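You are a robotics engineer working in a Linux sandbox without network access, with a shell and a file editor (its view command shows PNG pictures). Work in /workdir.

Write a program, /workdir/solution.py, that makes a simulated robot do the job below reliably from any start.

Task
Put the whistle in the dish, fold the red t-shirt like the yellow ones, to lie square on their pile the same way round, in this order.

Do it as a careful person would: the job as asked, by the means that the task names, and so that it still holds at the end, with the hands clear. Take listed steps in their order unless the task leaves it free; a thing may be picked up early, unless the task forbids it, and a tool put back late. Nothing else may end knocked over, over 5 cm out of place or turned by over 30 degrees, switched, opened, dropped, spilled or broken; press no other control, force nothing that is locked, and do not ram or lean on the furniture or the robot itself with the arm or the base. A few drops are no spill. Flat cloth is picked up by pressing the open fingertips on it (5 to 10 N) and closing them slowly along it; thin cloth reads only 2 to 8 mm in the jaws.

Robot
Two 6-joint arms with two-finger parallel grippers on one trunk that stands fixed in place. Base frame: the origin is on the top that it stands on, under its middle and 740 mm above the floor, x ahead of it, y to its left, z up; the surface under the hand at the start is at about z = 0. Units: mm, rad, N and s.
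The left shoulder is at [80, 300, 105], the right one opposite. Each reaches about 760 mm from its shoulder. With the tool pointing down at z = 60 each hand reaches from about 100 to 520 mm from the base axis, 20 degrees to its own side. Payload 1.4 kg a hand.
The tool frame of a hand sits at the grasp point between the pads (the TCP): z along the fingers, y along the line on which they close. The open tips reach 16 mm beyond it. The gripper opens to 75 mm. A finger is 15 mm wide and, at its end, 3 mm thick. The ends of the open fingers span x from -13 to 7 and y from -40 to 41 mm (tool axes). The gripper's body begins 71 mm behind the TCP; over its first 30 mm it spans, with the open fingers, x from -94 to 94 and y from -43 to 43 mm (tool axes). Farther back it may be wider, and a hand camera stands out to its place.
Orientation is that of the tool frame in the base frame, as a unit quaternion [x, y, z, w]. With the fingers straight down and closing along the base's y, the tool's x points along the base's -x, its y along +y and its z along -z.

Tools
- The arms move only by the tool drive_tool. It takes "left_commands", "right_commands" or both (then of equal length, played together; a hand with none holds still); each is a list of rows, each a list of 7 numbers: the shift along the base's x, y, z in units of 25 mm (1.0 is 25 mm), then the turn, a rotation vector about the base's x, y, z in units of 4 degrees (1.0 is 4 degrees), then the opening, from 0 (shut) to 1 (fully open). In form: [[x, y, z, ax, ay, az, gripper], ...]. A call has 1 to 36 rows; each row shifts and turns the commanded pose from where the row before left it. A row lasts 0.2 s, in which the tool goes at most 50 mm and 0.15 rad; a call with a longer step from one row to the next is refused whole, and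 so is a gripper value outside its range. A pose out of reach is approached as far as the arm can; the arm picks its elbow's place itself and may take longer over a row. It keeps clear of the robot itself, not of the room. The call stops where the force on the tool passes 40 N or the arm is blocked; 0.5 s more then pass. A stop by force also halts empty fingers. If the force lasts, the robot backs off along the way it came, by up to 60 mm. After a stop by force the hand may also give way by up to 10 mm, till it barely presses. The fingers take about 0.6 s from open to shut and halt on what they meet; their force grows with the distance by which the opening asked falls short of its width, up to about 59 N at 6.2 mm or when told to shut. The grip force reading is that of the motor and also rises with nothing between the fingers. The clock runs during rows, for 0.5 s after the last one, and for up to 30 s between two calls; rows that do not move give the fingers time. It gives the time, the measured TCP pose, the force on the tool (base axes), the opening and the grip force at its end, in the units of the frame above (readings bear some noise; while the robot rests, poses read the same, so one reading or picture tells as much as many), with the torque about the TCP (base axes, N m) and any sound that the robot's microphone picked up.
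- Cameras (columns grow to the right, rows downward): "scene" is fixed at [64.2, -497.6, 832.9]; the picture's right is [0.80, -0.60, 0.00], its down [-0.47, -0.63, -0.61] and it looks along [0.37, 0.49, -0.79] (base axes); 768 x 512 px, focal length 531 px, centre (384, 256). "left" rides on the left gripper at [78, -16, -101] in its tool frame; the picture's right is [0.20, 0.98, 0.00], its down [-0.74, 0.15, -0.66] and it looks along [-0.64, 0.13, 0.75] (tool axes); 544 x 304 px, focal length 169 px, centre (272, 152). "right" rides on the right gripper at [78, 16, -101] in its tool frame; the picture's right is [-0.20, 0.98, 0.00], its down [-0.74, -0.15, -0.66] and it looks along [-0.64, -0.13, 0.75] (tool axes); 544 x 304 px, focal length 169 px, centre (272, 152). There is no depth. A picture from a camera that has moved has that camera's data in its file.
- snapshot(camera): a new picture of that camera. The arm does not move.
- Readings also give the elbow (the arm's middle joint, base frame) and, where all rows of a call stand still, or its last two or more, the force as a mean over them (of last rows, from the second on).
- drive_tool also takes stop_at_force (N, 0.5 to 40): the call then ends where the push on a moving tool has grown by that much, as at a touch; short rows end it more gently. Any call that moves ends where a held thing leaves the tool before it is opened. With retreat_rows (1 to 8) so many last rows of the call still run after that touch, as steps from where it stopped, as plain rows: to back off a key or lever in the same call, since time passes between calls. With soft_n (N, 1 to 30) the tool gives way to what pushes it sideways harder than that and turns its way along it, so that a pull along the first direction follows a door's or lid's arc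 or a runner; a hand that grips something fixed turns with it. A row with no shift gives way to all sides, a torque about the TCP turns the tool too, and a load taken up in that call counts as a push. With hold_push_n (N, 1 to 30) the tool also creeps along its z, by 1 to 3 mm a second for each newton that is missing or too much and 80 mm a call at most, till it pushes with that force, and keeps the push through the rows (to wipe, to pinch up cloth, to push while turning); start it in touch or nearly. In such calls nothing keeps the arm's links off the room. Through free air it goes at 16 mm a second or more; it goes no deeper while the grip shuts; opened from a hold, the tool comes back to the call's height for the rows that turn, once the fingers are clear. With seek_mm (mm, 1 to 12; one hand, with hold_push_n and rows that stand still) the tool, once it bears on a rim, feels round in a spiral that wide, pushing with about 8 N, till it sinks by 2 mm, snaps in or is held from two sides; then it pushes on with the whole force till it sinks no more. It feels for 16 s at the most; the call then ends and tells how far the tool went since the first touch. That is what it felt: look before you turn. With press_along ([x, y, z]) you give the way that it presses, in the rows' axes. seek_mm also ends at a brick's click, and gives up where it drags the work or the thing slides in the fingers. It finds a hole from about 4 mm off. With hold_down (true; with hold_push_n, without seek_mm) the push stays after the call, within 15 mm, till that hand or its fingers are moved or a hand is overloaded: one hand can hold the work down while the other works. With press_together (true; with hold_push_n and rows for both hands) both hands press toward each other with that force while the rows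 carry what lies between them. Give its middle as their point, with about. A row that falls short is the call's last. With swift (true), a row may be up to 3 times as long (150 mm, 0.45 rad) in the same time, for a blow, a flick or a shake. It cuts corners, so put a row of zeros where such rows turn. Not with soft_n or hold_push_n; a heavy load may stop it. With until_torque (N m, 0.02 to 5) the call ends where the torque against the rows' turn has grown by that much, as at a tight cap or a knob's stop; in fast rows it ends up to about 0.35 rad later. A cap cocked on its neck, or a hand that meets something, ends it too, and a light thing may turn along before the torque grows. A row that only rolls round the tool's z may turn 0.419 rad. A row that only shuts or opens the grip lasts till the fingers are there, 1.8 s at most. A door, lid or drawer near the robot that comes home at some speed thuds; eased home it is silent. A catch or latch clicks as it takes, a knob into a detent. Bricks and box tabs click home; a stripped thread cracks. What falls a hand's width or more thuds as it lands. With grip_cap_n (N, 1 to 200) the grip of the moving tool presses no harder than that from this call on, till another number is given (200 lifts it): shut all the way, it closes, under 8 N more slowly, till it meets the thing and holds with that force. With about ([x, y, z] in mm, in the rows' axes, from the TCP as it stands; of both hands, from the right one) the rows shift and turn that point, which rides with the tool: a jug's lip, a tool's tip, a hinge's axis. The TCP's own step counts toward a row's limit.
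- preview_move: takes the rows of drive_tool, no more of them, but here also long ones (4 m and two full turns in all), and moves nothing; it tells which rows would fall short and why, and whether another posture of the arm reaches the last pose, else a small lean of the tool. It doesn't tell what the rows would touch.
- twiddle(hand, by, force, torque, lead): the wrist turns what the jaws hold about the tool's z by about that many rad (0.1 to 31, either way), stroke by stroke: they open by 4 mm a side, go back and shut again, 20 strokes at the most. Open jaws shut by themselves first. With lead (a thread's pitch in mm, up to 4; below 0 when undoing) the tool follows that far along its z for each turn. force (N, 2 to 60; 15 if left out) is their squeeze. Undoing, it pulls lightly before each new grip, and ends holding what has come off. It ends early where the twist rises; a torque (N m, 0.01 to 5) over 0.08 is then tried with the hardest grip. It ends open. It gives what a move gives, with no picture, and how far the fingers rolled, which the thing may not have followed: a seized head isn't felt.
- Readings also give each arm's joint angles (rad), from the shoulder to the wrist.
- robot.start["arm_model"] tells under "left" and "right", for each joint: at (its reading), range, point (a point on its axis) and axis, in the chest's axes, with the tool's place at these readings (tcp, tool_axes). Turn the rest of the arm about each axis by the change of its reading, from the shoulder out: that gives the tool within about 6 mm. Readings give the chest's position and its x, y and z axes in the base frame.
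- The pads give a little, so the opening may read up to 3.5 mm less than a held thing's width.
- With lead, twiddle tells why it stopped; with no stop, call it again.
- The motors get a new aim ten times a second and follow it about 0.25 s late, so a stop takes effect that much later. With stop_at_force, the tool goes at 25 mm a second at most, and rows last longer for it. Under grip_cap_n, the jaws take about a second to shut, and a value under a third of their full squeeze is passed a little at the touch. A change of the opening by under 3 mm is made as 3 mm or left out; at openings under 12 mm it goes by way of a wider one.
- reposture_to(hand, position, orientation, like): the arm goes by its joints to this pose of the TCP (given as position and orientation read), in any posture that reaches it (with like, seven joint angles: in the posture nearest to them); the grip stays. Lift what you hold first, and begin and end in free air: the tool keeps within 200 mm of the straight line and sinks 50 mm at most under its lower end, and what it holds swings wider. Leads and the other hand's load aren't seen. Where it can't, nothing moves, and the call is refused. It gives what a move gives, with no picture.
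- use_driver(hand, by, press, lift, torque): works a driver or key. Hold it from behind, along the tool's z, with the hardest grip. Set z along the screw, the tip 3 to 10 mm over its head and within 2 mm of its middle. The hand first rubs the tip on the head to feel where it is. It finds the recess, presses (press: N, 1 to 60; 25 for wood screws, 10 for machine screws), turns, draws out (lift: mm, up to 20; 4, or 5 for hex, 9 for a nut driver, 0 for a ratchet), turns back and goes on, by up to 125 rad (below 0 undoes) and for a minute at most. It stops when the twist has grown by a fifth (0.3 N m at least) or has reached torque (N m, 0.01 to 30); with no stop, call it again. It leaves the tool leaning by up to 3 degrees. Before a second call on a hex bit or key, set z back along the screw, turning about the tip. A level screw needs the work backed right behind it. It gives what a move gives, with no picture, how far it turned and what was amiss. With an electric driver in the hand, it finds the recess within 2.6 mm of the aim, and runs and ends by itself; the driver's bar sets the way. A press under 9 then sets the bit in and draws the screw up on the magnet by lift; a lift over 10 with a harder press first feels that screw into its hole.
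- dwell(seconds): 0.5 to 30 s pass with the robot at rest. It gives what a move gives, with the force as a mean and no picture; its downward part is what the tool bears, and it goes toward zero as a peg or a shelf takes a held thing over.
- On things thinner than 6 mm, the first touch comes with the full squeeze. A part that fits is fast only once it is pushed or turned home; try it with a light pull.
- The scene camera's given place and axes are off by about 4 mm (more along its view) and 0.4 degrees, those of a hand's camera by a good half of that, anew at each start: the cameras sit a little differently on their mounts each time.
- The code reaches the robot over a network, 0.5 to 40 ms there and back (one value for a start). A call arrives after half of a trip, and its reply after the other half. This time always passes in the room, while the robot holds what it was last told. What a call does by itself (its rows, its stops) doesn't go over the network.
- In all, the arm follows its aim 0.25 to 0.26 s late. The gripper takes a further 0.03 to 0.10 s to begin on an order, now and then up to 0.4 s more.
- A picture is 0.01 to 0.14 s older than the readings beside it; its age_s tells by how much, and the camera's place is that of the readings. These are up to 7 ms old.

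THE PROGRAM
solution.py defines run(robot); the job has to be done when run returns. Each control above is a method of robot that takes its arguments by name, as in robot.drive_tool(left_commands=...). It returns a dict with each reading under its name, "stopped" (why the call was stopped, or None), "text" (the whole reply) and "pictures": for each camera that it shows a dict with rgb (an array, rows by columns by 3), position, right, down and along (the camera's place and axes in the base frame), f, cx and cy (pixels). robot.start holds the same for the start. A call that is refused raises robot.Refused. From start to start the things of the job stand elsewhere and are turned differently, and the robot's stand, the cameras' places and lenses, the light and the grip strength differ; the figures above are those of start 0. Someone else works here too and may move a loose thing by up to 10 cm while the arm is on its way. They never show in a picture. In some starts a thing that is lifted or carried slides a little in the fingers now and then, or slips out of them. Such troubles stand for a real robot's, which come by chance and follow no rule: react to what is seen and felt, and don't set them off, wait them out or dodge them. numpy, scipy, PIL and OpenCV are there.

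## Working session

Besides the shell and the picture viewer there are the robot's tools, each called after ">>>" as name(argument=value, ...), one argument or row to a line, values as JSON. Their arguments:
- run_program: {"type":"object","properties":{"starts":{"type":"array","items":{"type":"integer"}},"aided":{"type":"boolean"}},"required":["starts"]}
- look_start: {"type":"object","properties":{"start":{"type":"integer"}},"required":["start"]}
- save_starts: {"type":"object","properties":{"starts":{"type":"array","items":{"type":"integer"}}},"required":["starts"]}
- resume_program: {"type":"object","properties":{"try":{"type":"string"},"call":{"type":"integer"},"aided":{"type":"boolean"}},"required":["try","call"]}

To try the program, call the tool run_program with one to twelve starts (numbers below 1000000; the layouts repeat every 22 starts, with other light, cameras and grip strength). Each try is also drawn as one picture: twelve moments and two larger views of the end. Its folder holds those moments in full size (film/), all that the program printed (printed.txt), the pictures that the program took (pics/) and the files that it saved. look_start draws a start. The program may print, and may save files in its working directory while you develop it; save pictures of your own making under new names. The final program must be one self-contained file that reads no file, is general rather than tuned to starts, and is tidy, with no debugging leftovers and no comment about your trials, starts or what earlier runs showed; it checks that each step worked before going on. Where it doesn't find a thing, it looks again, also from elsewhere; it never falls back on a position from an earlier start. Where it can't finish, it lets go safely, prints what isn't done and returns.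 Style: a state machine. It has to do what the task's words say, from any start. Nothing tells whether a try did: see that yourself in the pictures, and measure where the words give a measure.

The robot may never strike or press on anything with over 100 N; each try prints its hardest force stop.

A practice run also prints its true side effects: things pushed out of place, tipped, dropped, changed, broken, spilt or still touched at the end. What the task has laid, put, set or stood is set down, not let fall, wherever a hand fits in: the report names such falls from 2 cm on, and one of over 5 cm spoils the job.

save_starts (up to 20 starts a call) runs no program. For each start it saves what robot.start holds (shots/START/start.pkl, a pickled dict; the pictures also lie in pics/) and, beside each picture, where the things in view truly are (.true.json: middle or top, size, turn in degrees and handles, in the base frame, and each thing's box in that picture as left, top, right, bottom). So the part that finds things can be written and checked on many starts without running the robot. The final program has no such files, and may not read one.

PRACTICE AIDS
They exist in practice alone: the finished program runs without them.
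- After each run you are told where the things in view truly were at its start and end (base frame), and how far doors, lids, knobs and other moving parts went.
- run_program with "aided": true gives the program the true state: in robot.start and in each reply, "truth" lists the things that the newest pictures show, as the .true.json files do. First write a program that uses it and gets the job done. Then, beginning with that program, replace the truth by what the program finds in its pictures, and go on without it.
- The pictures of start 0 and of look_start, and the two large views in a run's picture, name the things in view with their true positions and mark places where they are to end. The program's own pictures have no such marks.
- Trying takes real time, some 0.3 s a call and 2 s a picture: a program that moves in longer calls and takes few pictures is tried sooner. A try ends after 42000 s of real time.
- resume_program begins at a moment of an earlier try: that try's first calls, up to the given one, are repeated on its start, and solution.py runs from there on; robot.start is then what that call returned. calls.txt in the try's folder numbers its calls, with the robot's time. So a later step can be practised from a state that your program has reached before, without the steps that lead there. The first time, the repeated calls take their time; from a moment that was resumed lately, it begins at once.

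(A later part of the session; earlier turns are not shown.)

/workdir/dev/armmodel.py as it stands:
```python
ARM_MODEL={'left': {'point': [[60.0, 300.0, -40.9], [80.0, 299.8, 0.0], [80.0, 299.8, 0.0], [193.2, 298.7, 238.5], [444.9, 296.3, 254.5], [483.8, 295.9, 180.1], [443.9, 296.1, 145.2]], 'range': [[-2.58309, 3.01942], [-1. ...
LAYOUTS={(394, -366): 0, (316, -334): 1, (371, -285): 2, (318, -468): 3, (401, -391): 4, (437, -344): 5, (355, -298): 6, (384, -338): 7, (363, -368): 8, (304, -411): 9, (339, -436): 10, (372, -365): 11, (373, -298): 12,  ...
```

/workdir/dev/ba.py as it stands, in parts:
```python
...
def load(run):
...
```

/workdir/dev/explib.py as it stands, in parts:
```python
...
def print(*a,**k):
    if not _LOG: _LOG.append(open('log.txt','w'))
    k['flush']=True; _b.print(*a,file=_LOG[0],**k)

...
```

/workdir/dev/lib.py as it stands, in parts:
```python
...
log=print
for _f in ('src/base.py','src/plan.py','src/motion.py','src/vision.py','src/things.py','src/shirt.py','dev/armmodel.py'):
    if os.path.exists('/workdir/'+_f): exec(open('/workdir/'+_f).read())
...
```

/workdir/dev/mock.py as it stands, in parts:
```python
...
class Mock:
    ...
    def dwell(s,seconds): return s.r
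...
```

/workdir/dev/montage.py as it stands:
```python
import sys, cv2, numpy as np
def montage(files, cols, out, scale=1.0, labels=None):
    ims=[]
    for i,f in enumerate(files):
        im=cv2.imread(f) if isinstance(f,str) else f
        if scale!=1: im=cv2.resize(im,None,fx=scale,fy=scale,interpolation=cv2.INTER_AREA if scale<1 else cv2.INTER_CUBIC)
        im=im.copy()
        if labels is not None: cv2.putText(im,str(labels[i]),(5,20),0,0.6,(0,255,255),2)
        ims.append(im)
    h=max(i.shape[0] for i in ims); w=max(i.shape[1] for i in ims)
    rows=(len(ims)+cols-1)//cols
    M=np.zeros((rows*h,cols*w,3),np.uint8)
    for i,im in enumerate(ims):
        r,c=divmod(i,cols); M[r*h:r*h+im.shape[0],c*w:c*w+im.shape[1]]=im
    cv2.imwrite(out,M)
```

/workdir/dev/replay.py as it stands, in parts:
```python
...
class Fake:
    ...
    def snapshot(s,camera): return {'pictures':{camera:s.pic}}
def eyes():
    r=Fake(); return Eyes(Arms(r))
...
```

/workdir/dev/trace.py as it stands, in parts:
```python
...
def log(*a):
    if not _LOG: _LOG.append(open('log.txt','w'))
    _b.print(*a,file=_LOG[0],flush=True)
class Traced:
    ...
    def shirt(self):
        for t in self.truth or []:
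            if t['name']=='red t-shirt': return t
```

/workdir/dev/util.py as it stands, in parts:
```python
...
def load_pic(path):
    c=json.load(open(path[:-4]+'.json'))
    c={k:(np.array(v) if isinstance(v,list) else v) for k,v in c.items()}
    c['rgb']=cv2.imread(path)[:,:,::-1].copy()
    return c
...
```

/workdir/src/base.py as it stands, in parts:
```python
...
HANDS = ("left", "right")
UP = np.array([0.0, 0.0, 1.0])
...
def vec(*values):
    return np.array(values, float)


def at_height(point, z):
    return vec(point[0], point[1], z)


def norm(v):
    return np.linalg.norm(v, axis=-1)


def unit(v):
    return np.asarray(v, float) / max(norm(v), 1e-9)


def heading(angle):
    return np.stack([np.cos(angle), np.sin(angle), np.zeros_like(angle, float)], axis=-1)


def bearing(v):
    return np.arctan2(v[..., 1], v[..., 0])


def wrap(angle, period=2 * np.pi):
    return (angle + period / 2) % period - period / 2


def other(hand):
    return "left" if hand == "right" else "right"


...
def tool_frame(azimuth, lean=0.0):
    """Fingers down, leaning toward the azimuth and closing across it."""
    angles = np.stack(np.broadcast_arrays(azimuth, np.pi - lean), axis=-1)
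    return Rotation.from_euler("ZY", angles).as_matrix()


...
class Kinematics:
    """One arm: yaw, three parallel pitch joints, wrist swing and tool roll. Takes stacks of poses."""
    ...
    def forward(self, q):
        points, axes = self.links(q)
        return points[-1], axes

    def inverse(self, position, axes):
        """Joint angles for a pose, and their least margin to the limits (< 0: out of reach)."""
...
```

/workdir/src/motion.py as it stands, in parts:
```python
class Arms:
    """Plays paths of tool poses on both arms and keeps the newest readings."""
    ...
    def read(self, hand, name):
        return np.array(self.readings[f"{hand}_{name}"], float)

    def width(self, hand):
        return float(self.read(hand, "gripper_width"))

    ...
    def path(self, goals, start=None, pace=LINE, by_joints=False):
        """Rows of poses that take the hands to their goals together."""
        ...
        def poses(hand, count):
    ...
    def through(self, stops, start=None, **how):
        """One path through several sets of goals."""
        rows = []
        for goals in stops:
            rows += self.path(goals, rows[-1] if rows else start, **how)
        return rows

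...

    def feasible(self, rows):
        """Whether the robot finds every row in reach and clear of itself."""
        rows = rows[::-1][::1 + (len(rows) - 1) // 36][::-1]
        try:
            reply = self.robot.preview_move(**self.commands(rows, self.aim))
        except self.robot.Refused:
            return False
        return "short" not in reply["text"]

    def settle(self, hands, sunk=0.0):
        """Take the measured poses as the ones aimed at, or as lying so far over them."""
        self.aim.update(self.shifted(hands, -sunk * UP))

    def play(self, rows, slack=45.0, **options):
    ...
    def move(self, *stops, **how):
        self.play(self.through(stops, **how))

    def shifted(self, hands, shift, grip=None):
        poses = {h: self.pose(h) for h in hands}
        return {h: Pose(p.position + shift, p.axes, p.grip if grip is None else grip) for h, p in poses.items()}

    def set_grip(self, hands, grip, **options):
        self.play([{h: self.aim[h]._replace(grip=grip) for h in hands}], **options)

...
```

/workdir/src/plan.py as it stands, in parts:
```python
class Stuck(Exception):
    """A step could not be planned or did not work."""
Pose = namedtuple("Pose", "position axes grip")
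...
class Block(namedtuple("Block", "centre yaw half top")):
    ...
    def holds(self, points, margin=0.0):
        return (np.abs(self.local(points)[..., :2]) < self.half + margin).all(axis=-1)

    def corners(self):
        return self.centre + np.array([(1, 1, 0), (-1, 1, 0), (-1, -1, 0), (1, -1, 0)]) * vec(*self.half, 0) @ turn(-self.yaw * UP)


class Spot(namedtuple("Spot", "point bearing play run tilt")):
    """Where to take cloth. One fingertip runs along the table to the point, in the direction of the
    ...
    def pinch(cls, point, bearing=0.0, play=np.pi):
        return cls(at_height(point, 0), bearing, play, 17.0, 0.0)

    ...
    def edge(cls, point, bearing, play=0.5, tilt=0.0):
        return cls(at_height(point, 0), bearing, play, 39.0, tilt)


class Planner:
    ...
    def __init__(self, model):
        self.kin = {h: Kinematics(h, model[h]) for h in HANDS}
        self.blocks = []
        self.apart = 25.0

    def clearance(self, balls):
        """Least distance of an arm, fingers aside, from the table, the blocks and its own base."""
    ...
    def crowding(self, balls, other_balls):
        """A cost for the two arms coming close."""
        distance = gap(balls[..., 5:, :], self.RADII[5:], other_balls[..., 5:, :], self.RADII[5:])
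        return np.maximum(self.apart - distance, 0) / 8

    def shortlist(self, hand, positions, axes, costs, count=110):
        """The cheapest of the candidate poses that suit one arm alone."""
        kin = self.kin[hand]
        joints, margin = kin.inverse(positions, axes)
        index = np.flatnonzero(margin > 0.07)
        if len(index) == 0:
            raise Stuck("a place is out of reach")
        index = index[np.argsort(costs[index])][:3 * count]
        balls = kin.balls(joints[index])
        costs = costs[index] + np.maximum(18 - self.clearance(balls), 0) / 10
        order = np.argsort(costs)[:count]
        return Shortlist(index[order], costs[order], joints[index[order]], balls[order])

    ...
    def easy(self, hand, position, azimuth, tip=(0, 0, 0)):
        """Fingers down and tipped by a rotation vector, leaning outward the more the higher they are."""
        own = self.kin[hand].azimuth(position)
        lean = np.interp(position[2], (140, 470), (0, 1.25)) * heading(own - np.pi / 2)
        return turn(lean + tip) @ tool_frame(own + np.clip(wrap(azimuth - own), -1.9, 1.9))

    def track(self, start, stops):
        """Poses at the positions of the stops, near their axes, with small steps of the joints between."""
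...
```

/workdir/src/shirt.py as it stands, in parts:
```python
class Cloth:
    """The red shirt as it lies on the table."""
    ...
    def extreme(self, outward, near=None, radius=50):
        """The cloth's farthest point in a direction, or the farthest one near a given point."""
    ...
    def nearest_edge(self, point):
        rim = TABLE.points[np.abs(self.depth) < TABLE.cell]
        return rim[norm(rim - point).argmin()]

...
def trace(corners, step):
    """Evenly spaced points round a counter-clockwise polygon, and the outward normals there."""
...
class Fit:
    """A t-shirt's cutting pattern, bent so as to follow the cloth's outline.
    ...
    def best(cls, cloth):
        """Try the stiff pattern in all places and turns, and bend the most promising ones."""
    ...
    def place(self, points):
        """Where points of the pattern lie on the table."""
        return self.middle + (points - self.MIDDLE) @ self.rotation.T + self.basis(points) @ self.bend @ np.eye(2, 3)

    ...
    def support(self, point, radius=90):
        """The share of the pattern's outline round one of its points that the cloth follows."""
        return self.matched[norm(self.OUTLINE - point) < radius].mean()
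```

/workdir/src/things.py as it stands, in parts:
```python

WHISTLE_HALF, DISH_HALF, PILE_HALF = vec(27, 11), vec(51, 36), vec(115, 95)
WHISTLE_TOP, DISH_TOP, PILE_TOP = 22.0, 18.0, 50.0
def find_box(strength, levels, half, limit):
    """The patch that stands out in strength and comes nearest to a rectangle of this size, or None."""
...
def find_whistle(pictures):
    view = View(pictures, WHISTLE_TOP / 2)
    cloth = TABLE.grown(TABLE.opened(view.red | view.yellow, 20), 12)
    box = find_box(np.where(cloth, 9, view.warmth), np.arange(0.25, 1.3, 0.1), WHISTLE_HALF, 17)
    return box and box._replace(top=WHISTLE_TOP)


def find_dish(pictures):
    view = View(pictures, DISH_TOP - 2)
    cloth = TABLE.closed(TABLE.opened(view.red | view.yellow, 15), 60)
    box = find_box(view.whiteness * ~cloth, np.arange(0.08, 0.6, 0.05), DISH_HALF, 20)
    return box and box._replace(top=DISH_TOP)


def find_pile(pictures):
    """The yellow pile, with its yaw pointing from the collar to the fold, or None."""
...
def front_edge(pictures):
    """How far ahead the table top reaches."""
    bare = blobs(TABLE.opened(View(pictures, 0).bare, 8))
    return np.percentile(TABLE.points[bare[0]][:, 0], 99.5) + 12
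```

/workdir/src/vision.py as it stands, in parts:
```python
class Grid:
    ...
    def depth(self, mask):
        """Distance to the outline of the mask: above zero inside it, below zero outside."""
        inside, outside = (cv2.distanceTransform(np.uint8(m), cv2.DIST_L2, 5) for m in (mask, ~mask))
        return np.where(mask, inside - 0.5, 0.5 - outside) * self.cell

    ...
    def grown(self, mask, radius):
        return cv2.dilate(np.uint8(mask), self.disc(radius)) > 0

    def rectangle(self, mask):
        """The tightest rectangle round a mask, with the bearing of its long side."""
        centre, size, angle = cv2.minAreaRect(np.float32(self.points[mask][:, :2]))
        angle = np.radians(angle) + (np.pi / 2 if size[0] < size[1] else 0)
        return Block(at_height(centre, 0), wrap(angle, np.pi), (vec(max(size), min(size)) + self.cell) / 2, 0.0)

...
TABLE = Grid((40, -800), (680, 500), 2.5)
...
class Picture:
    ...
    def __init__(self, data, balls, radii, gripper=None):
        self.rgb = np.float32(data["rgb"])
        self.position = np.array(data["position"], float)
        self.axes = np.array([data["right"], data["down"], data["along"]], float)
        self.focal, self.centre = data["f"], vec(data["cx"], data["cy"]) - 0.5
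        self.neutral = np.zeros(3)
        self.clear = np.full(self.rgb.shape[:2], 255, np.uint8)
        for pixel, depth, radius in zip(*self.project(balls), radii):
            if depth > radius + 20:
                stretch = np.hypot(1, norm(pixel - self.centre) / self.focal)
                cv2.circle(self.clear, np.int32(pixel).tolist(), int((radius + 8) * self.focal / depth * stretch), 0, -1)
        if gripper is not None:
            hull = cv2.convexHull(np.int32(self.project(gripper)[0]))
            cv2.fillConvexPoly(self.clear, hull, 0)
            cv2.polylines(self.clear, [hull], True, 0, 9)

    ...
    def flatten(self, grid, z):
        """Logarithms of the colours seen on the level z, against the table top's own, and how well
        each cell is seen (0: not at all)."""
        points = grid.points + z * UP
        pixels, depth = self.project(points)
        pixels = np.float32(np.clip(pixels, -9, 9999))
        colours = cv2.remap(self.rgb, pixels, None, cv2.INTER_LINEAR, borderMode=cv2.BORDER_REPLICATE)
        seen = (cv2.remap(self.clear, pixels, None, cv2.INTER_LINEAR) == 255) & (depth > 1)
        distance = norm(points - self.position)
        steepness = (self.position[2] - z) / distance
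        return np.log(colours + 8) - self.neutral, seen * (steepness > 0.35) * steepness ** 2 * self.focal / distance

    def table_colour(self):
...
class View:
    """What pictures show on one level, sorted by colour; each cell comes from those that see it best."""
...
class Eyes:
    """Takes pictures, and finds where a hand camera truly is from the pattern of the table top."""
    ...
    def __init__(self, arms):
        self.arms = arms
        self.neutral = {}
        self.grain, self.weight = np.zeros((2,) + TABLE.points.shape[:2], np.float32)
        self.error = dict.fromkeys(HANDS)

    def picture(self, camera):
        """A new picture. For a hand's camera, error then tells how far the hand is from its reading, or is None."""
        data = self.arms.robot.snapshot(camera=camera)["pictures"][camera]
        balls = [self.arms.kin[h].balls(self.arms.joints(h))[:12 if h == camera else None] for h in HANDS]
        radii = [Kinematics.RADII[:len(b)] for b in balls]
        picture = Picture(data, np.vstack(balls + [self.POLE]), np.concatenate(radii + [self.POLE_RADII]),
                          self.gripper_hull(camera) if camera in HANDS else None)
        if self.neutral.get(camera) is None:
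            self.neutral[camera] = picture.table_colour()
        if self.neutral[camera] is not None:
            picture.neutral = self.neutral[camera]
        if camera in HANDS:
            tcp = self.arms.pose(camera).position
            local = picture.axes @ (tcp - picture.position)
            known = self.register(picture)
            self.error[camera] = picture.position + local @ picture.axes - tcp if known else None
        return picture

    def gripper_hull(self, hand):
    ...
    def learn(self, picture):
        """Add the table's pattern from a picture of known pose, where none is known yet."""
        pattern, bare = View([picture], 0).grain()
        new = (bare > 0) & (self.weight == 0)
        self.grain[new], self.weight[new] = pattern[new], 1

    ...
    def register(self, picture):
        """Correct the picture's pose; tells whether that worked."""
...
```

```bash
cd /workdir; python3 - <<'E'
s=open('src/things.py').read()
s=s.replace("vec(115, 95)","vec(108, 88)")
s=s.replace("box = find_box(np.where(cloth, 9, view.warmth)","box = find_box(np.where(cloth | ~view.seen, 9, view.warmth)")
open('src/things.py','w').write(s)

s=open('src/plan.py').read()
s=s.replace('''    def shortlist(self''','''    def risk(self, rows):
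        """The worst cost for closeness along rows of poses of both hands; over 3 means a touch."""
        balls = [kin.balls(kin.inverse(*(np.array([row[h][k] for row in rows]) for k in (0, 1)))[0])
                 for h, kin in self.kin.items()]
        return max(self.crowding(*balls).max(), *((12 - self.clearance(b).min()) / 8 for b in balls), 0)

    def shortlist(self''')
s=s.replace('''        self.blocks = []
        self.apart = 25.0
''','''        self.blocks = []
''').replace("np.maximum(self.apart - distance, 0) / 8","np.maximum(25 - distance, 0) / 8")
open('src/plan.py','w').write(s)

s=open('src/motion.py').read()
a=s.index('    def feasible('); b=s.index('    def settle(')
s=s[:a]+s[b:]
a=s.index('    def set_grip(')
s=s[:a]+'''    def travel(self, *stops):
        """Through free air by the joints: both arms together or, where that is safer, one after the other."""
        hands, routes = list(stops[0]), []
        for order in [[hands]] + [[[h], [other(h)]] for h in hands if len(hands) == 2]:
            legs, rows = [], [self.aim]
            for group in order:
                legs.append(self.through([{h: stop[h] for h in group} for stop in stops], pace=self.QUICK, by_joints=True))
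                rows += [{**rows[-1], **row} for row in legs[-1]]
            routes.append((self.plan.risk(rows) + 0.5 * len(order), legs))
        for leg in min(routes, key=lambda route: route[0])[1]:
            self.play(leg)
        self.settle(hands)

    def hover(self, poses, height):
        """Bring the hands to so far over these poses, from above."""
        self.travel(*self.plan.track(poses, [{h: p._replace(position=p.position + z * UP) for h, p in poses.items()}
                                             for z in (height, height + 90)])[::-1])

    def take(self, grasps, push=6):
        """Set the fingertips down and close them along the table."""
        down = {h: g.pose for h, g in grasps.items()}
        rows = self.path({h: p._replace(position=p.position + 22 * UP) for h, p in down.items()}, pace=(25, 0.14))
        self.play(rows + self.path(down, rows[-1], pace=(8.1, 0.14)), slack=60)
        slides = 5 if any(norm(g.slide) > 5 for g in grasps.values()) else 0
        shares = [(0, 0)] * 3 + [(k / slides, 0) for k in range(1, slides + 1)] + [(1, k / 4) for k in (1, 2, 3, 4, 4)]
        self.play([{h: Pose(down[h].position + slid * g.slide + shut * (g.follow + g.pose.axes[:, 0]),
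                            down[h].axes, g.pose.grip * (1 - shut)) for h, g in grasps.items()}
                   for slid, shut in shares], slack=70, hold_push_n=push, press_along=[0, 0, -1], grip_cap_n=200)
        self.settle(grasps, 12.0)
        self.check_hold(grasps)

    def check_hold(self, hands):
        if min(self.width(h) for h in hands) < 1:
            raise Stuck("a hand is empty")

    def release(self, hands, grip=0.3):
        """Open a little, draw the fingers out along their length, and rise."""
        start = {h: self.aim[h]._replace(grip=grip) for h in hands}
        rows = [{h: p._replace(position=p.position - 0.6 * k * p.axes[:, 2]) for h, p in start.items()} for k in (1, 2, 3, 4)]
        stops = self.plan.track(start, [{h: p._replace(position=p.position - back * p.axes[:, 2] + up * UP + self.outward(h, p) * share)
                                         for h, p in start.items()} for back, up, share in ((28, 0, 0.4), (32, 55, 1))])
        self.play(rows + self.through(stops, rows[-1], pace=(30, 0.2), by_joints=True), slack=80)
        self.settle(hands)

    def outward(self, hand, pose):
        """The shift that takes a hand out of the cramped ring round its arm's base."""
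        reach = (pose.position - self.kin[hand].base) * vec(1, 1, 0)
        return unit(reach) * max(160 - norm(reach), 0)
'''
open('src/motion.py','w').write(s)

s=open('src/vision.py').read()
s=s.replace('''        self.error = dict.fromkeys(HANDS)
''','''        self.errors = {h: [] for h in HANDS}
''')
s=s.replace('''        """A new picture. For a hand's camera, error then tells how far the hand is from its reading, or is None."""
''','')
s=s.replace('''            known = self.register(picture)
            self.error[camera] = picture.position + local @ picture.axes - tcp if known else None
        return picture
''','''            if self.register(picture):
                self.errors[camera].append((tcp, picture.position + local @ picture.axes - tcp))
            else:
                picture.trust = 0.3
                picture.position = picture.position + self.error(camera, tcp)
        return picture

    def error(self, hand, point):
        """How far along the table a hand near this point truly is from where it is read."""
        if not self.errors[hand]:
            return np.zeros(3)
        places, errors = np.swapaxes(self.errors[hand], 0, 1)
        weights = 1 / (norm(places - point) ** 2 + 30 ** 2) ** 2
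        return np.average(errors, axis=0, weights=weights) * vec(1, 1, 0)
''')
s=s.replace('''        self.neutral = np.zeros(3)
''','''        self.neutral, self.trust = np.zeros(3), 1.0
''')
s=s.replace('''        return np.log(colours + 8) - self.neutral, seen * (steepness > 0.35) * steepness ** 2 * self.focal / distance
''','''        quality = seen * (steepness > 0.35) * steepness ** 2 * self.focal / distance
        return np.log(colours + 8) - self.neutral, self.trust * quality
''')
s=s.replace('''        new = (bare > 0) & (self.weight == 0)
''','''        new = (bare > 0) & (self.weight == 0) & (picture.trust == 1)
''')
import re
s=re.sub(r'            0 and log\("    reg".*\n','',s)
open('src/vision.py','w').write(s)
E
cat > src/job.py <<'E'


X, Y = vec(1, 0, 0), vec(0, 1, 0)
LOOKOUTS = ({"left": vec(0.19, 0.05, 0.91, 1.38, 0.93, -1.7), "right": vec(-1.25, -0.16, 1.25, 1.38, -0.39, 1.66)},
            {"left": vec(-0.3, -0.2, 1.1, 1.38, 0.5, -1.5), "right": vec(-0.26, -0.23, 1.18, 1.31, 0.09, 1.72)},
            {"left": vec(0.75, -0.2, 1.1, 1.38, 0.3, -1.6), "right": vec(-1.6, -0.3, 1.3, 1.38, -0.2, 1.6)})
FOLD_U = 92.0

Lay = namedtuple("Lay", "name spots length drop overhang")


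class Job:
    """The state machine. Each state is a method that returns the name of the next one."""

    def __init__(self, robot):
        self.robot = robot
        self.arms = Arms(robot)
        self.plan = self.arms.plan
        self.eyes = Eyes(self.arms)
        self.pile = self.dish = self.cloth = self.fit = self.choice = None
        self.front = 0.0
        self.history = []
        self.failures = 0
        self.whistle_done = self.shirt_done = False

    def run(self):
        state = "survey"
        for _ in range(MAX_STATES):
            log("STATE", state)
            try:
                state = getattr(self, state)()
            except (Stuck, self.robot.Refused) as trouble:
                log("TROUBLE", trouble)
                self.failures += 1
                self.let_go()
                state = "inspect" if self.whistle_done else "move_whistle" if self.pile else "survey"
            if state == "done":
                break
        if not self.whistle_done:
            print("Not done: the whistle is not in the dish.")
        if not self.shirt_done:
            print("Not done: the red t-shirt does not lie neatly folded on the pile.")

    # ---- Looking

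    def look(self, lookout=0):
        self.arms.travel({h: Pose(*self.arms.kin[h].forward(q), 0.3) for h, q in LOOKOUTS[lookout].items()})
        pictures = []
        for camera in ("scene",) + HANDS:
            pictures.append(self.eyes.picture(camera))
            self.eyes.learn(pictures[-1])
        return pictures

    def search(self, pictures, *finders):
        """What the finders find, with more pictures from other places where they find nothing."""
        found = [find(pictures) for find in finders]
        for lookout in range(1, len(LOOKOUTS)):
            if None in found:
                more = self.look(lookout)
                pictures = pictures + more
                found = [thing or find(pictures) or find(more) for thing, find in zip(found, finders)]
        if None in found:
            raise Stuck("a thing is not in sight")
        return found

    def keep_off(self):
        self.plan.blocks = [self.pile._replace(half=self.pile.half + 12, top=PILE_TOP + 5), self.dish]

    def left_limit(self):
        """How far to the left the shirt may be spread."""
        return min(self.pile.corners()[:, 1].min() - 45, self.dish.corners()[:, 1].min() - 25, 60)

    def survey(self):
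        self.eyes.learn(self.eyes.picture("scene"))
        pictures = self.look()
        self.front = front_edge(pictures)
        self.pile, self.dish = self.search(pictures, find_pile, find_dish)
        self.keep_off()
        log("pile", self.pile, "front", self.front)
        return "move_whistle"

    # ---- Moving

    def reading(self, hand, point):
        """What the hand's position reads when it truly is at this point."""
        return point - self.eyes.error(hand, point)

    def stop(self, points, azimuths, tip=(0, 0, 0)):
        return {h: Pose(self.reading(h, p), self.plan.easy(h, p, azimuths[h], tip), 0.0) for h, p in points.items()}

    def let_go(self):
        """Lower what the hands may hold, open them and lift them clear."""
        arms = self.arms
        for hand in HANDS:
            try:
                arms.settle([hand])
                pose = arms.aim[hand]
                if pose.grip == 0 and arms.width(hand) > 1 and pose.position[2] > 60:
                    point = at_height(pose.position, 40)
                    if any(block.holds(point, 60) for block in self.plan.blocks):
                        point = vec(330, self.left_limit() - 150, 40)
                    side = self.stop({hand: point}, {hand: arms.kin[hand].azimuth(point)})[hand]
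                    middle = side._replace(position=at_height(side.position, max(pose.position[2] * 0.7, 120)))
                    arms.move(*self.plan.track({hand: pose}, [{hand: middle}, {hand: side}]), by_joints=True)
                if arms.aim[hand].position[2] < 150 or arms.grip[hand] == 0:
                    arms.release([hand], 0.45)
            except (Stuck, self.robot.Refused) as trouble:
                log("TROUBLE in let_go", trouble)

    # ---- The whistle

    def close_look(self, find, thing, azimuth, grip, height):
        """Hover by a thing with the left hand until its camera shows the thing where it was expected."""
        for _ in range(4):
            azimuth = azimuth + wrap(thing.yaw - azimuth, np.pi)
            own = self.arms.kin["left"].azimuth(thing.centre)
            azimuth -= np.pi * np.sign(azimuth - own) * (abs(azimuth - own) > 1.85)
            point = self.reading("left", thing.centre + 25 * heading(azimuth))
            self.arms.hover({"left": Pose(point + 24 * UP, tool_frame(azimuth), grip)}, height)
            before, thing = thing, find([self.eyes.picture("left")])
            log("close", before, thing)
            if thing is None:
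                thing = find([self.eyes.picture("scene")])
            if thing is None:
                raise Stuck("a thing is not where it was")
            if norm(thing.centre - before.centre) < 25 and abs(wrap(thing.yaw - before.yaw, np.pi)) < 0.35:
                return thing, azimuth + wrap(thing.yaw - azimuth, np.pi)
        raise Stuck("a thing does not stay put")

    def touch_down(self, point, azimuth, grip):
        """Lower the left hand to a point, and on until it touches."""
        error = self.eyes.error("left", self.arms.pose("left").position)
        pose = Pose(point - error, tool_frame(azimuth), grip)
        self.arms.move({"left": pose._replace(position=pose.position + 35 * UP)})
        self.arms.settle(["left"])
        self.arms.move({"left": pose._replace(position=pose.position + 5 * UP)}, pace=(10, 0.14))
        self.arms.play([{"left": self.arms.aim["left"]}] * 6, hold_push_n=3, press_along=[0, 0, -1])
        self.arms.settle(["left"], 6.0)

    def move_whistle(self):
        arms = self.arms
        whistle, self.dish = self.search(self.look(), find_whistle, find_dish)
        self.keep_off()
        log("whistle", whistle, "dish", self.dish)
        if self.dish.holds(whistle.centre, -18):
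            self.whistle_done = True
            return "inspect"
        self.plan.blocks.remove(self.dish)
        whistle, azimuth = self.close_look(find_whistle, whistle, arms.kin["left"].azimuth(whistle.centre), 0.7, 85)
        self.touch_down(whistle.centre + 16 * UP, azimuth, 0.7)
        arms.move(arms.shifted(["left"], 4 * UP))
        arms.play([{"left": arms.aim["left"]._replace(grip=0.0)}], grip_cap_n=20)
        if not 10 < arms.width("left") < 30:
            arms.release(["left"], 0.7)
            raise Stuck("the whistle is not in the jaws")
        arms.move(arms.shifted(["left"], 60 * UP), pace=(25, 0.14))
        self.dish, azimuth = self.close_look(find_dish, self.dish, azimuth, 0.0, 85)
        arms.check_hold(["left"])
        self.touch_down(self.dish.centre + 24 * UP, azimuth, 0.0)
        arms.release(["left"], 0.42)
        return "move_whistle"

    # ---- The shirt

    def inspect(self):
        """Look at the shirt and choose the next step."""
        pictures = self.look()
        self.pile, self.dish = find_pile(pictures) or self.pile, find_dish(pictures) or self.dish
        self.keep_off()
        self.cloth = Cloth(View(pictures, 6))
        for lookout in range(1, len(LOOKOUTS)):
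            if self.cloth.hidden > 0.04:
                pictures += self.look(lookout)
                self.cloth = Cloth(View(pictures, 6))
        self.fit = fit = Fit.best(self.cloth)
        last = self.history[-1] if self.history and self.failures < 3 else None
        dump(self, pictures)
        if len(self.history) >= MAX_ACTIONS:
            return "done"
        if last == "stack":
            return "done"
        if last == "second side" and self.strip():
            return "stack"
        if last == "first side" and self.half_folded():
            return "fold_second_side"
        for self.choice in self.lays():
            if self.can_lay(self.choice):
                return "lay"
        return "drag_out"

    def did(self, name):
        self.history.append(name)
        self.failures = 0
        return "inspect"

    def spot(self, edge, inward=None, depth=27, **how):
        inward = self.cloth.inward(edge) if inward is None else inward
        return Spot.edge(edge + (depth + 4 * self.failures) * inward, bearing(inward), **how)

    def key_spot(self, point):
        """The spot on the cloth for a corner or a shoulder of the pattern."""
        near = self.fit.place(point)
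        if abs(point[0]) == Fit.SHOULDER[0]:
            return self.spot(self.cloth.nearest_edge(near))
        outward = unit(vec(np.sign(point[0]), -1 if point[1] == 0 else 0.2, 0))
        return self.spot(self.cloth.extreme(self.fit.rotation @ outward, near))

    def lays(self):
        """Ways to hang the shirt from two points and lay it out again, the most useful first."""
        fit, cloth = self.fit, self.cloth
        last = self.history[-1] if self.history else None
        if fit.score > 1050 and cloth.face_up and fit.print_in > 5000 and min(
                fit.support(point, 110) for point in (Fit.HEM, Fit.SHOULDER)) > 0.7:
            across, along = fit.rotation.T[:2]
            hem = fit.place(Fit.HEM + 30 * Y) - (Fit.HEM[0] - FOLD_U) * across - 30 * along
            spots = {"left": Spot.pinch(fit.place(vec(FOLD_U, 380, 0)), bearing(across), 0.3),
                     "right": self.spot(cloth.nearest_edge(hem), along, 24, play=0.3, tilt=0.7)}
            yield Lay("first side", spots, norm(spots["left"].point - spots["right"].point) + 6, 335, 85)
        if fit.score > 600 and self.failures < 4:
            same = vec(-1 if cloth.face_up else 1, 1, 1)
            sides, mirror = (same, same * (-1, 1, 1)), vec(-1, 1, 1)
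            pairs = (("side", Fit.SHOULDER, Fit.HEM), ("sleeve", Fit.TIP, Fit.HEM), ("hem", Fit.HEM, Fit.HEM * mirror),
                     ("side turned", Fit.HEM, Fit.SHOULDER), ("shoulders", Fit.SHOULDER, Fit.SHOULDER * mirror),
                     ("sleeves", Fit.TIP, Fit.TIP * mirror))
            for (kind, *points), (face, side) in itertools.product(pairs, zip(("up", "down"), sides)):
                left, right = np.array(points) * side
                if f"{kind} {face}" != last and min(fit.support(left), fit.support(right)) > 0.45:
                    way = unit(left - right)
                    offsets = Fit.CORNERS - left
                    yield Lay(f"{kind} {face}", {"left": self.key_spot(left), "right": self.key_spot(right)},
                              norm(left - right) - 40, norm(np.cross(offsets, way)).max() - 25, (offsets @ way).max() + 20)
        if self.history[-2:] == ["drag"] * 2:
            left, right = cloth.ends()
            if norm(left - right) > 400:
                yield Lay("ends", {"left": self.spot(left), "right": self.spot(right)}, 480, 330, 30)

    def lay_ends(self, lay, length):
        """Where the hands come down."""
        y = self.left_limit() - lay.overhang
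        if lay.name == "first side":
            y = min(y, -65)
        x = 60 + np.sqrt(max(120 ** 2 - (y - length + 300) ** 2, 75 ** 2))
        return {"left": vec(x, y, 32), "right": vec(x, y - length, 32)}

    def within_reach(self, hand, point):
        """The point, drawn in along x as far as the arm needs."""
        offset = point - self.arms.kin[hand].base - 105 * UP
        return point - X * max(offset[0] - np.sqrt(max(670 ** 2 - offset[1] ** 2 - offset[2] ** 2, 100 ** 2)), 0)

    def plan_lift(self, lay):
        spots = {h: s._replace(point=self.reading(h, s.point)) for h, s in lay.spots.items()}
        span = lay.spots["left"].point - lay.spots["right"].point
        swing = wrap(np.pi / 2 - bearing(span))
        ends = self.lay_ends(lay, lay.length)
        slack = max(lay.length - norm(span), 0) / 2
        tops = {h: vec(390, ends[h][1] + sign * slack, lay.drop + 55) for h, sign in zip(HANDS, (-1, 1))}
        grasps, cost = self.plan.grasps(spots, {h: (tops[h], swing) for h in HANDS})
        stops = self.plan.track({h: g.pose for h, g in grasps.items()}, [
            self.stop({h: at_height(lay.spots[h].point * (1 - s) + tops[h] * s, 30 + (tops[h][2] - 30) * rise) for h in HANDS},
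                      {h: grasps[h].azimuth + swing * s for h in HANDS})
            for s, rise in ((0.02, 0.1), (0.15, 0.35), (0.35, 0.6), (0.55, 0.8), (0.8, 0.95), (1, 1))])
        return grasps, stops, {h: grasps[h].azimuth + swing for h in HANDS}, cost + self.plan.risk(stops)

    def can_lay(self, lay):
        if any(spot.point[0] > self.front - 25 for spot in lay.spots.values()):
            return False
        try:
            cost = self.plan_lift(lay)[-1]
        except Stuck:
            cost = np.inf
        log("option", lay.name, [s.point.round()[:2] for s in lay.spots.values()], round(cost, 2))
        return cost < 3.5

    def grasp(self, grasps, height=60):
        """Hover, correct the aim by the hands' cameras, make sure that the shirt still lies there, and take it."""
        aimed = {h: self.eyes.error(h, at_height(g.pose.position, 0)) for h, g in grasps.items()}
        self.arms.hover({h: g.pose for h, g in grasps.items()}, height)
        for hand, grasp in grasps.items():
            view = View([self.eyes.picture(hand)], 6)
            near = view.seen & (norm(TABLE.points - grasp.pose.position) < 130) & (np.abs(self.cloth.depth) > 22)
            wrong = near & (view.red != self.cloth.mask) & ~TABLE.grown(self.cloth.print, 15)
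            shift = aimed[hand] - self.eyes.error(hand, self.arms.pose(hand).position)
            log("  aim", hand, shift.round(), "wrong", round(wrong.sum() / max(near.sum(), 1), 2), near.sum())
            if wrong.sum() > 0.25 * near.sum() > 50 and not self.failures:
                raise Stuck("the shirt has moved")
            grasps[hand] = grasp._replace(pose=grasp.pose._replace(position=grasp.pose.position + shift))
        self.arms.take(grasps)

    def lift(self, stops, pace):
        self.arms.play(self.arms.path(stops[0], by_joints=True), slack=80)
        self.arms.settle(stops[0])
        self.arms.move(*stops[1:], pace=pace, by_joints=True)
        self.arms.check_hold(stops[0])

    def span(self):
        left, right = (self.arms.pose(h).position for h in HANDS)
        return norm(left + self.eyes.error("left", left) - right - self.eyes.error("right", right))

    def stretch(self, length):
        """Part the hands until the cloth is taut or this long. Returns how far apart they can be."""
        arms = self.arms
        while (before := self.span()) < length - 8:
            step = min((length - before) / 2, 13)
            arms.move({h: arms.aim[h]._replace(position=arms.aim[h].position + sign * step * Y)
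                       for h, sign in zip(HANDS, (1, -1))})
            pull = (arms.read("right", "force") - arms.read("left", "force"))[1] / 2
            if pull > 8 or self.span() - before < 2 or (pull > 2.4 and self.span() - before < 1.5 * step):
                return self.span() - 8
        return min(self.span(), length)

    def lay(self):
        """Hang the shirt from two points and draw it toward the robot while it comes down."""
        arms, lay = self.arms, self.choice
        grasps, stops, azimuths, _ = self.plan_lift(lay)
        self.grasp(grasps)
        self.lift(stops, (70, 0.25))
        length = lay.length if lay.name == "first side" else self.stretch(lay.length)
        ends = self.lay_ends(lay, length)
        x = min(self.within_reach(h, p + vec(lay.drop + 25, 0, lay.drop))[0] for h, p in ends.items())
        rise = vec(min(x, self.front + 10) - ends["left"][0], 0, lay.drop)
        stops = self.plan.track(arms.aim, [self.stop({h: p + rise * s for h, p in ends.items()}, azimuths)
                                           for s in (1, 0.75, 0.5, 0.25, 0)])
        rows = arms.path(stops[0], pace=(48, 0.2), by_joints=True)
        arms.play(rows + arms.through(stops[1:], rows[-1], pace=(60, 0.25), by_joints=True))
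        arms.check_hold(HANDS)
        arms.release(HANDS)
        return self.did(lay.name)

    def drag_out(self):
        """Lift the shirt by one point and lay it out in a line, so that a far corner comes to its end."""
        arms, cloth = self.arms, self.cloth
        if self.history[-1:] == ["drag"] and self.failures < 2:
            spot = self.spot(cloth.ends()[1], play=1.0)
        else:
            inner = TABLE.points[cloth.depth > min(28, cloth.depth.max() - 5)]
            inner = inner[inner[:, 0] < max(self.front - 60, inner[:, 0].min() + 5)]
            spot = Spot.pinch(inner[norm(inner - cloth.extreme(heading(2.0 * (len(self.history) + self.failures) - 1.5))).argmin()])
        end = vec(330, self.left_limit() - 45, 40)
        top = end + vec(0, -520, 520)
        grasps, _ = self.plan.grasps({"right": spot._replace(point=self.reading("right", spot.point))}, {"right": (top, 0)})
        azimuth = {"right": grasps["right"].azimuth}
        up = [at_height(spot.point * (1 - s) + top * s, z) for s, z in ((0, 80), (0.1, 220), (0.4, 400), (1, top[2]))]
        stops = self.plan.track({"right": grasps["right"].pose}, [
            self.stop({"right": p}, azimuth) for p in up + [top + (end - top) * s for s in (0.25, 0.5, 0.75, 1)]])
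        self.grasp(grasps, 100)
        self.lift(stops[:4], (90, 0.28))
        arms.move(*stops[4:], pace=(65, 0.25), by_joints=True)
        arms.check_hold(["right"])
        arms.release(["right"], 0.45)
        return self.did("drag")

    def half_folded(self):
        return self.fit.score > 900 and not self.cloth.face_up and abs(wrap(self.fit.angle - np.pi / 2)) < 0.5 and min(
            self.fit.support(point) for point in (Fit.HEM, Fit.TIP)) > 0.5

    def fold_second_side(self):
        """Turn the far sleeve and hem corner over, like the page of a book."""
        arms, fit, cloth = self.arms, self.fit, self.cloth
        near = np.array([cloth.extreme(-fit.rotation[:, 0], fit.place(vec(-FOLD_U, v, 0)), 70) for v in (60, 340)])
        along = unit(near[1] - near[0])
        across = np.cross(along, UP)
        spots = {"left": Spot.pinch(fit.place(vec(205, 300, 0)), bearing(across), 0.4),
                 "right": self.spot(cloth.nearest_edge(fit.place(Fit.HEM + 24 * Y)), -across, 24, play=0.3, tilt=0.15)}
        goals = {h: s.point - 2 * across * ((s.point - near[0]) @ across - 2 * FOLD_U) for h, s in spots.items()}
        goals["right"] -= 10 * across
        grasps, cost = self.plan.grasps({h: s._replace(point=self.reading(h, s.point)) for h, s in spots.items()},
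                                        {h: (p, 0) for h, p in goals.items()})
        log("page", near.round(), [s.point.round() for s in spots.values()], goals, cost)
        stops = self.plan.track({h: g.pose for h, g in grasps.items()}, [
            self.stop({h: s.point + (goals[h] - s.point) * (1 - np.cos(a)) / 2
                       + (26 + 0.45 * norm(goals[h] - s.point) * np.sin(a)) * UP for h, s in spots.items()},
                      {h: g.azimuth for h, g in grasps.items()}, -along * 0.7 * min(a / 2.6, 1))
            for a in np.linspace(0, np.pi, 7)[1:]])
        self.grasp(grasps)
        self.lift(stops, (35, 0.2))
        arms.release(HANDS)
        return self.did("second side")

    def strip(self):
        box = TABLE.rectangle(self.cloth.mask)
        log("strip", box, self.cloth.area / 4 / box.half.prod())
        return 195 < box.half[0] < 230 and 80 < box.half[1] < 112 and self.cloth.area > 0.8 * 4 * box.half.prod()

    def stack(self):
        """Lift the strip by its shoulders, lay its lower half on the pile and bring the upper half back over it."""
        arms, cloth, pile = self.arms, self.cloth, self.pile
        box = TABLE.rectangle(cloth.mask)
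        along = heading(box.yaw) * np.sign(heading(box.yaw)[1])
        across = np.cross(along, UP)
        free = 46
        hang = 2 * box.half[0] - free
        middle = box.centre + (box.half[0] - free) * along
        row = cloth.points[np.abs((cloth.points - middle) @ along + 25) < 15] @ across
        middle += across * ((row.min() + row.max()) / 2 - middle @ across)
        half = np.ptp(row) / 2 - 20
        spots = {h: Spot.edge(middle + sign * half * across, bearing(-along - 0.45 * sign * across), 0.4, 0.5)
                 for h, sign in zip(HANDS, (-1, 1))}
        out, side = heading(pile.yaw), heading(pile.yaw + np.pi / 2)
        begin = bearing(-across)
        swing = wrap(bearing(side) - begin)
        grasps, cost = self.plan.grasps({h: s._replace(point=self.reading(h, s.point)) for h, s in spots.items()},
                                        {h: (pile.centre + sign * half * side, swing) for h, sign in zip(HANDS, (1, -1))})
        log("stack", [s.point.round() for s in spots.values()], hang, cost)

        def both(centre, share=1.0, tip=0.0):
            return self.stop({h: centre + sign * (half + 3) * heading(begin + swing * share) for h, sign in zip(HANDS, (1, -1))},
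                             {h: g.azimuth + swing * share for h, g in grasps.items()}, -side * tip)

        def over(s, z):
            return pile.centre + s * out + (pile.top + z) * UP

        top, first = middle - 110 * along + (hang + pile.top + 40) * UP, -55
        far, last = over(first + 225, hang - 200), over(free - 119, 36)
        up = [both(middle + (top - middle) * s + 20 * (1 - s) * UP, 0) for s in (0.1, 0.3, 0.5, 0.75, 1)]
        go = [both(top + (over(first + 70, hang + 45) - top) * s, min(1.25 * s, 1)) for s in (0.2, 0.4, 0.6, 0.8, 1)]
        go += [both(over(first + 30, hang + 40)), both(over(first, hang + 32))]
        down = [both(over(first + 10 + 215 * s, hang + 5 - 205 * s)) for s in np.linspace(0, 1, 6)]
        back = [both(far + (last - far) * s + 25 * np.sin(np.pi * s) * UP, 1, 0.5 * s) for s in np.linspace(0.2, 1, 5)]
        stops = self.plan.track({h: g.pose for h, g in grasps.items()}, up + go + down + back)
        self.grasp(grasps)
        self.lift(stops[:5], (45, 0.2))
        arms.move(*stops[5:12], pace=(30, 0.2), by_joints=True)
        arms.check_hold(HANDS)
        self.robot.dwell(seconds=0.5)
        self.robot.snapshot(camera="scene")
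        arms.move(*stops[12:], pace=(35, 0.2), by_joints=True)
        arms.release(HANDS)
        return self.did("stack")


def run(robot):
    Job(Traced(robot)).run()
E
sed -i '1s/^/import itertools\n/' src/base.py
cat >> dev/trace.py <<'E'
MAX_STATES=40; MAX_ACTIONS=9
def dump(job,pictures):
    C,Q=(np.array(a) for a in zip(*(p.flatten(TABLE,6) for p in pictures))); W=Q[...,None]**3
    c=(C*W).sum(0)/(W.sum(0)+1e-12); im=np.uint8(np.clip(np.exp(c)*125-8,0,255)*(Q.max(0)>0)[...,None])
    job.dumps=getattr(job,'dumps',0)+1; f=job.fit; s=job.robot.shirt()
    _pickle.dump(dict(im=im,colours=np.float16(c),quality=np.float16(Q.max(0)),history=list(job.history),failures=job.failures,truth=job.robot.truth,call=job.robot.n,
        outline=f.place(f.OUTLINE),matched=f.matched,score=f.score,pile=tuple(job.pile),dish=tuple(job.dish),front=job.front,errors=job.eyes.errors,grain=np.float16(job.eyes.grain),weight=job.eyes.weight>0),open(f'look_{job.dumps:02d}.pkl','wb'))
    log('LOOK',job.dumps,'call',job.robot.n,job.history[-1:],f'score {f.score:.0f} spill {f.spill:.0f} area {job.cloth.area:.0f} print {f.print_in:.0f}/{f.print_out:.0f} hidden {job.cloth.hidden:.2f} trust',[p.trust for p in pictures],s and s.get('lies_open'))
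E
cat > dev/mk.sh <<'E'
#!/bin/bash
cd /workdir; cat src/base.py src/plan.py src/motion.py src/vision.py src/things.py src/shirt.py src/job.py dev/armmodel.py dev/trace.py "$@" > solution.py
E
dev/mk.sh; wc solution.py
```

```text
 1318  7967 68776 solution.py
```

```bash
cd /workdir; cat > dev/mock.py <<'E'
"""Kinematics-only stand-in for the robot with a flat picture world, to catch errors before a slow run."""
import pickle, json, sys, numpy as np, importlib.util, os, cv2, glob, time
from scipy.spatial.transform import Rotation
sys.path[:0]=['/workdir/src','/workdir/dev']
from base import Kinematics, vec
from armmodel import ARM_MODEL
from util import load_pic
KIN={h:Kinematics(h,ARM_MODEL[h]) for h in ('left','right')}
CAM={'left':(vec(78,-16,-100.3),vec(.203,.979,0),vec(-.643,.133,.754)),'right':(vec(77.7,14.8,-100.5),vec(-.203,.979,0),vec(-.643,-.133,.754))}
def H(c,z): 
    K=np.array([[c['f'],0,c['cx']],[0,c['f'],c['cy']],[0,0,1]]); R=np.array([c['right'],c['down'],c['along']])
    return K@R@np.array([[1,0,0],[0,1,0],[0,0,z]]-np.outer(c['position'],[0,0,1]))
last=lambda r:load_pic(sorted(glob.glob(f'/workdir/runs/{r}/pics/*scene.png'))[-1])
class Refused(Exception): pass
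class Mock:
    Refused=Refused
    def __init__(s,seq):
        s.start=pickle.load(open(f'/workdir/shots/4/start.pkl','rb'))
        s.start['truth']=json.load(open(f'/workdir/shots/4/pics/000_scene.true.json'))['things']
        s.r={k:v for k,v in s.start.items()}; s.pre={}; s.seq=seq; s.k=0; s.held=False; s.whistle=False
    def drive_tool(s,left_commands=None,right_commands=None,swift=False,**kw):
        r=dict(s.r)
        if left_commands and right_commands: assert len(left_commands)==len(right_commands)
        for h,rows in (('left',left_commands),('right',right_commands)):
            if not rows: continue
            assert 1<=len(rows)<=36
            p=np.array(r[h+'_position'],float); R=Rotation.from_quat(r[h+'_orientation'])
            p[2]-=s.pre.pop(h,0)
            if kw.get('hold_push_n'): s.pre[h]=12 if kw['hold_push_n']>4 else 6
            for row in rows:
                d=np.array(row[:3])*25; rv=np.radians(np.array(row[3:6])*4); f=3 if swift else 1
                assert np.linalg.norm(d)<=50*f and np.linalg.norm(rv)<=.15*f and 0<=row[6]<=1,(d,rv)
                p=p+d; R=Rotation.from_rotvec(rv)*R
                q,mg=KIN[h].inverse(p,R.as_matrix())
                if mg<0 and (q[2]<.45 or np.delete(np.minimum(q-KIN[h].low,KIN[h].high-q),2).min()<0): print('MOCK unreachable',h,p.round(),q.round(2))
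            q=q.copy(); q[[0,4,5]]*=KIN[h].sign; q[4]+=np.pi/2; r[h+'_joint angles']=list(np.insert(q,2,0))
            r[h+'_position']=list(map(float,p.round(1))); r[h+'_orientation']=list(map(float,R.as_quat())); r[h+'_gripper_width']=max(17 if s.k==0 else 3,75*row[6]); r[h+'_grip_force']=15 if row[6]==0 else 0
        held=r['left_grip_force']+r['right_grip_force']>5
        if s.held and not held: s.k=min(s.k+1,len(s.seq)-1)
        s.held=held
        r['time']=round(r['time']+.5+.2*len(rows or left_commands),1); r['pictures']={}
        r['stopped']=None; r['text']=''; s.r=r
        return s.r
    def snapshot(s,camera):
        c=dict(s.seq[s.k]); c['rgb']=c['rgb'].copy()
        if s.k:
            c['rgb'][330:362,478:522]=c['rgb'][330:362,430:474]
            uv=H(c,11)@np.array([[481,256,1],[531,256,1],[531,274,1],[481,274,1]]).T; cv2.fillPoly(c['rgb'],[np.int32((uv[:2]/uv[2]).T)],(230,110,40))
        if camera!='scene':
            p=np.array(s.r[camera+'_position']); R=Rotation.from_quat(s.r[camera+'_orientation']).as_matrix(); o,r,a=CAM[camera]
            d=dict(position=p+R@o,right=R@r,down=R@np.cross(a,r),along=R@a,f=169,cx=272,cy=152)
            z=12 if p[1]>100 and p[2]<200 else 0
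            d['rgb']=cv2.warpPerspective(c['rgb'],H(d,z)@np.linalg.inv(H(c,z)),(544,304)); c=d
        return {'stopped':None,'pictures':{camera:c},'truth':s.r['truth']}
    def dwell(s,seconds): return s.r
    def preview_move(s,**k): return {'text':'ok'}
if __name__=='__main__':
    spec=importlib.util.spec_from_file_location('sol','/workdir/solution.py'); m=importlib.util.module_from_spec(spec); spec.loader.exec_module(m)
    os.makedirs('/tmp/mock',exist_ok=True); os.chdir('/tmp/mock')
    heap=load_pic('/workdir/shots/4/pics/000_scene.png'); rope=last('029_start4')
    m.run(Mock([heap,heap,rope,rope,last('006_start4') if len(sys.argv)>1 else load_pic('/workdir/runs/008_start4/pics/050_scene.png'),last('011_start4'),last('028_start4'),last('029_start4'),last('037_start4')]))
E
time python3 dev/mock.py; grep -v "^\[" /tmp/mock/log.txt | cut -c1-220; tail -1 /tmp/mock/log.txt
```

```text
STATE survey
pile Block(centre=array([306.25      , 214.99996948,   0.        ]), yaw=np.float64(0.0), half=array([102.49998474,  86.24998474]), top=50.0) front 589.5
STATE move_whistle
whistle Block(centre=array([495.25094604, 140.67379761,   0.        ]), yaw=np.float64(-0.9151006332289779), half=array([24.495224  , 15.12092018]), top=22.0) dish Block(centre=array([511.75006104, 268.99996948,   0.    
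whistle Block(centre=array([495.25094604, 140.67379761,   0.        ]), yaw=np.float64(-0.9151006332289779), half=array([24.495224  , 15.12092018]), top=22.0) dish Block(centre=array([511.75006104, 268.99996948,   0.        ]), yaw=np.float64(-0.3217504728881959), half=array([51.4511528 , 35.63976669]), top=18.0)Traceback (most recent call last):
  File "/workdir/dev/mock.py", line 61, in <module>
    m.run(Mock([heap,heap,rope,rope,last('006_start4') if len(sys.argv)>1 else load_pic('/workdir/runs/008_start4/pics/050_scene.png'),last('011_start4'),last('028_start4'),last('029_start4'),last('037_start4')]))
    ~~~~~^^^^^^^^^^^^^^^^^^^^^^^^^^^^^^^^^^^^^^^^^^^^^^^^^^^^^^^^^^^^^^^^^^^^^^^^^^^^^^^^^^^^^^^^^^^^^^^^^^^^^^^^^^^^^^^^^^^^^^^^^^^^^^^^^^^^^^^^^^^^^^^^^^^^^^^^^^^^^^^^^^^^^^^^^^^^^^^^^^^^^^^^^^^^^^^^^^^^^^^^^^^^
  File "/workdir/solution.py", line 1276, in run
    Job(Traced(robot)).run()
    ~~~~~~~~~~~~~~~~~~~~~~^^
  File "/workdir/solution.py", line 875, in run
    state = getattr(self, state)()
  File "/workdir/solution.py", line 992, in move_whistle
    self.plan.blocks.remove(self.dish)
    ~~~~~~~~~~~~~~~~~~~~~~~^^^^^^^^^^^
ValueError: The truth value of an array with more than one element is ambiguous. Use a.any() or a.all()

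real	0m3.804s
user	0m3.665s
sys	0m0.292s
```

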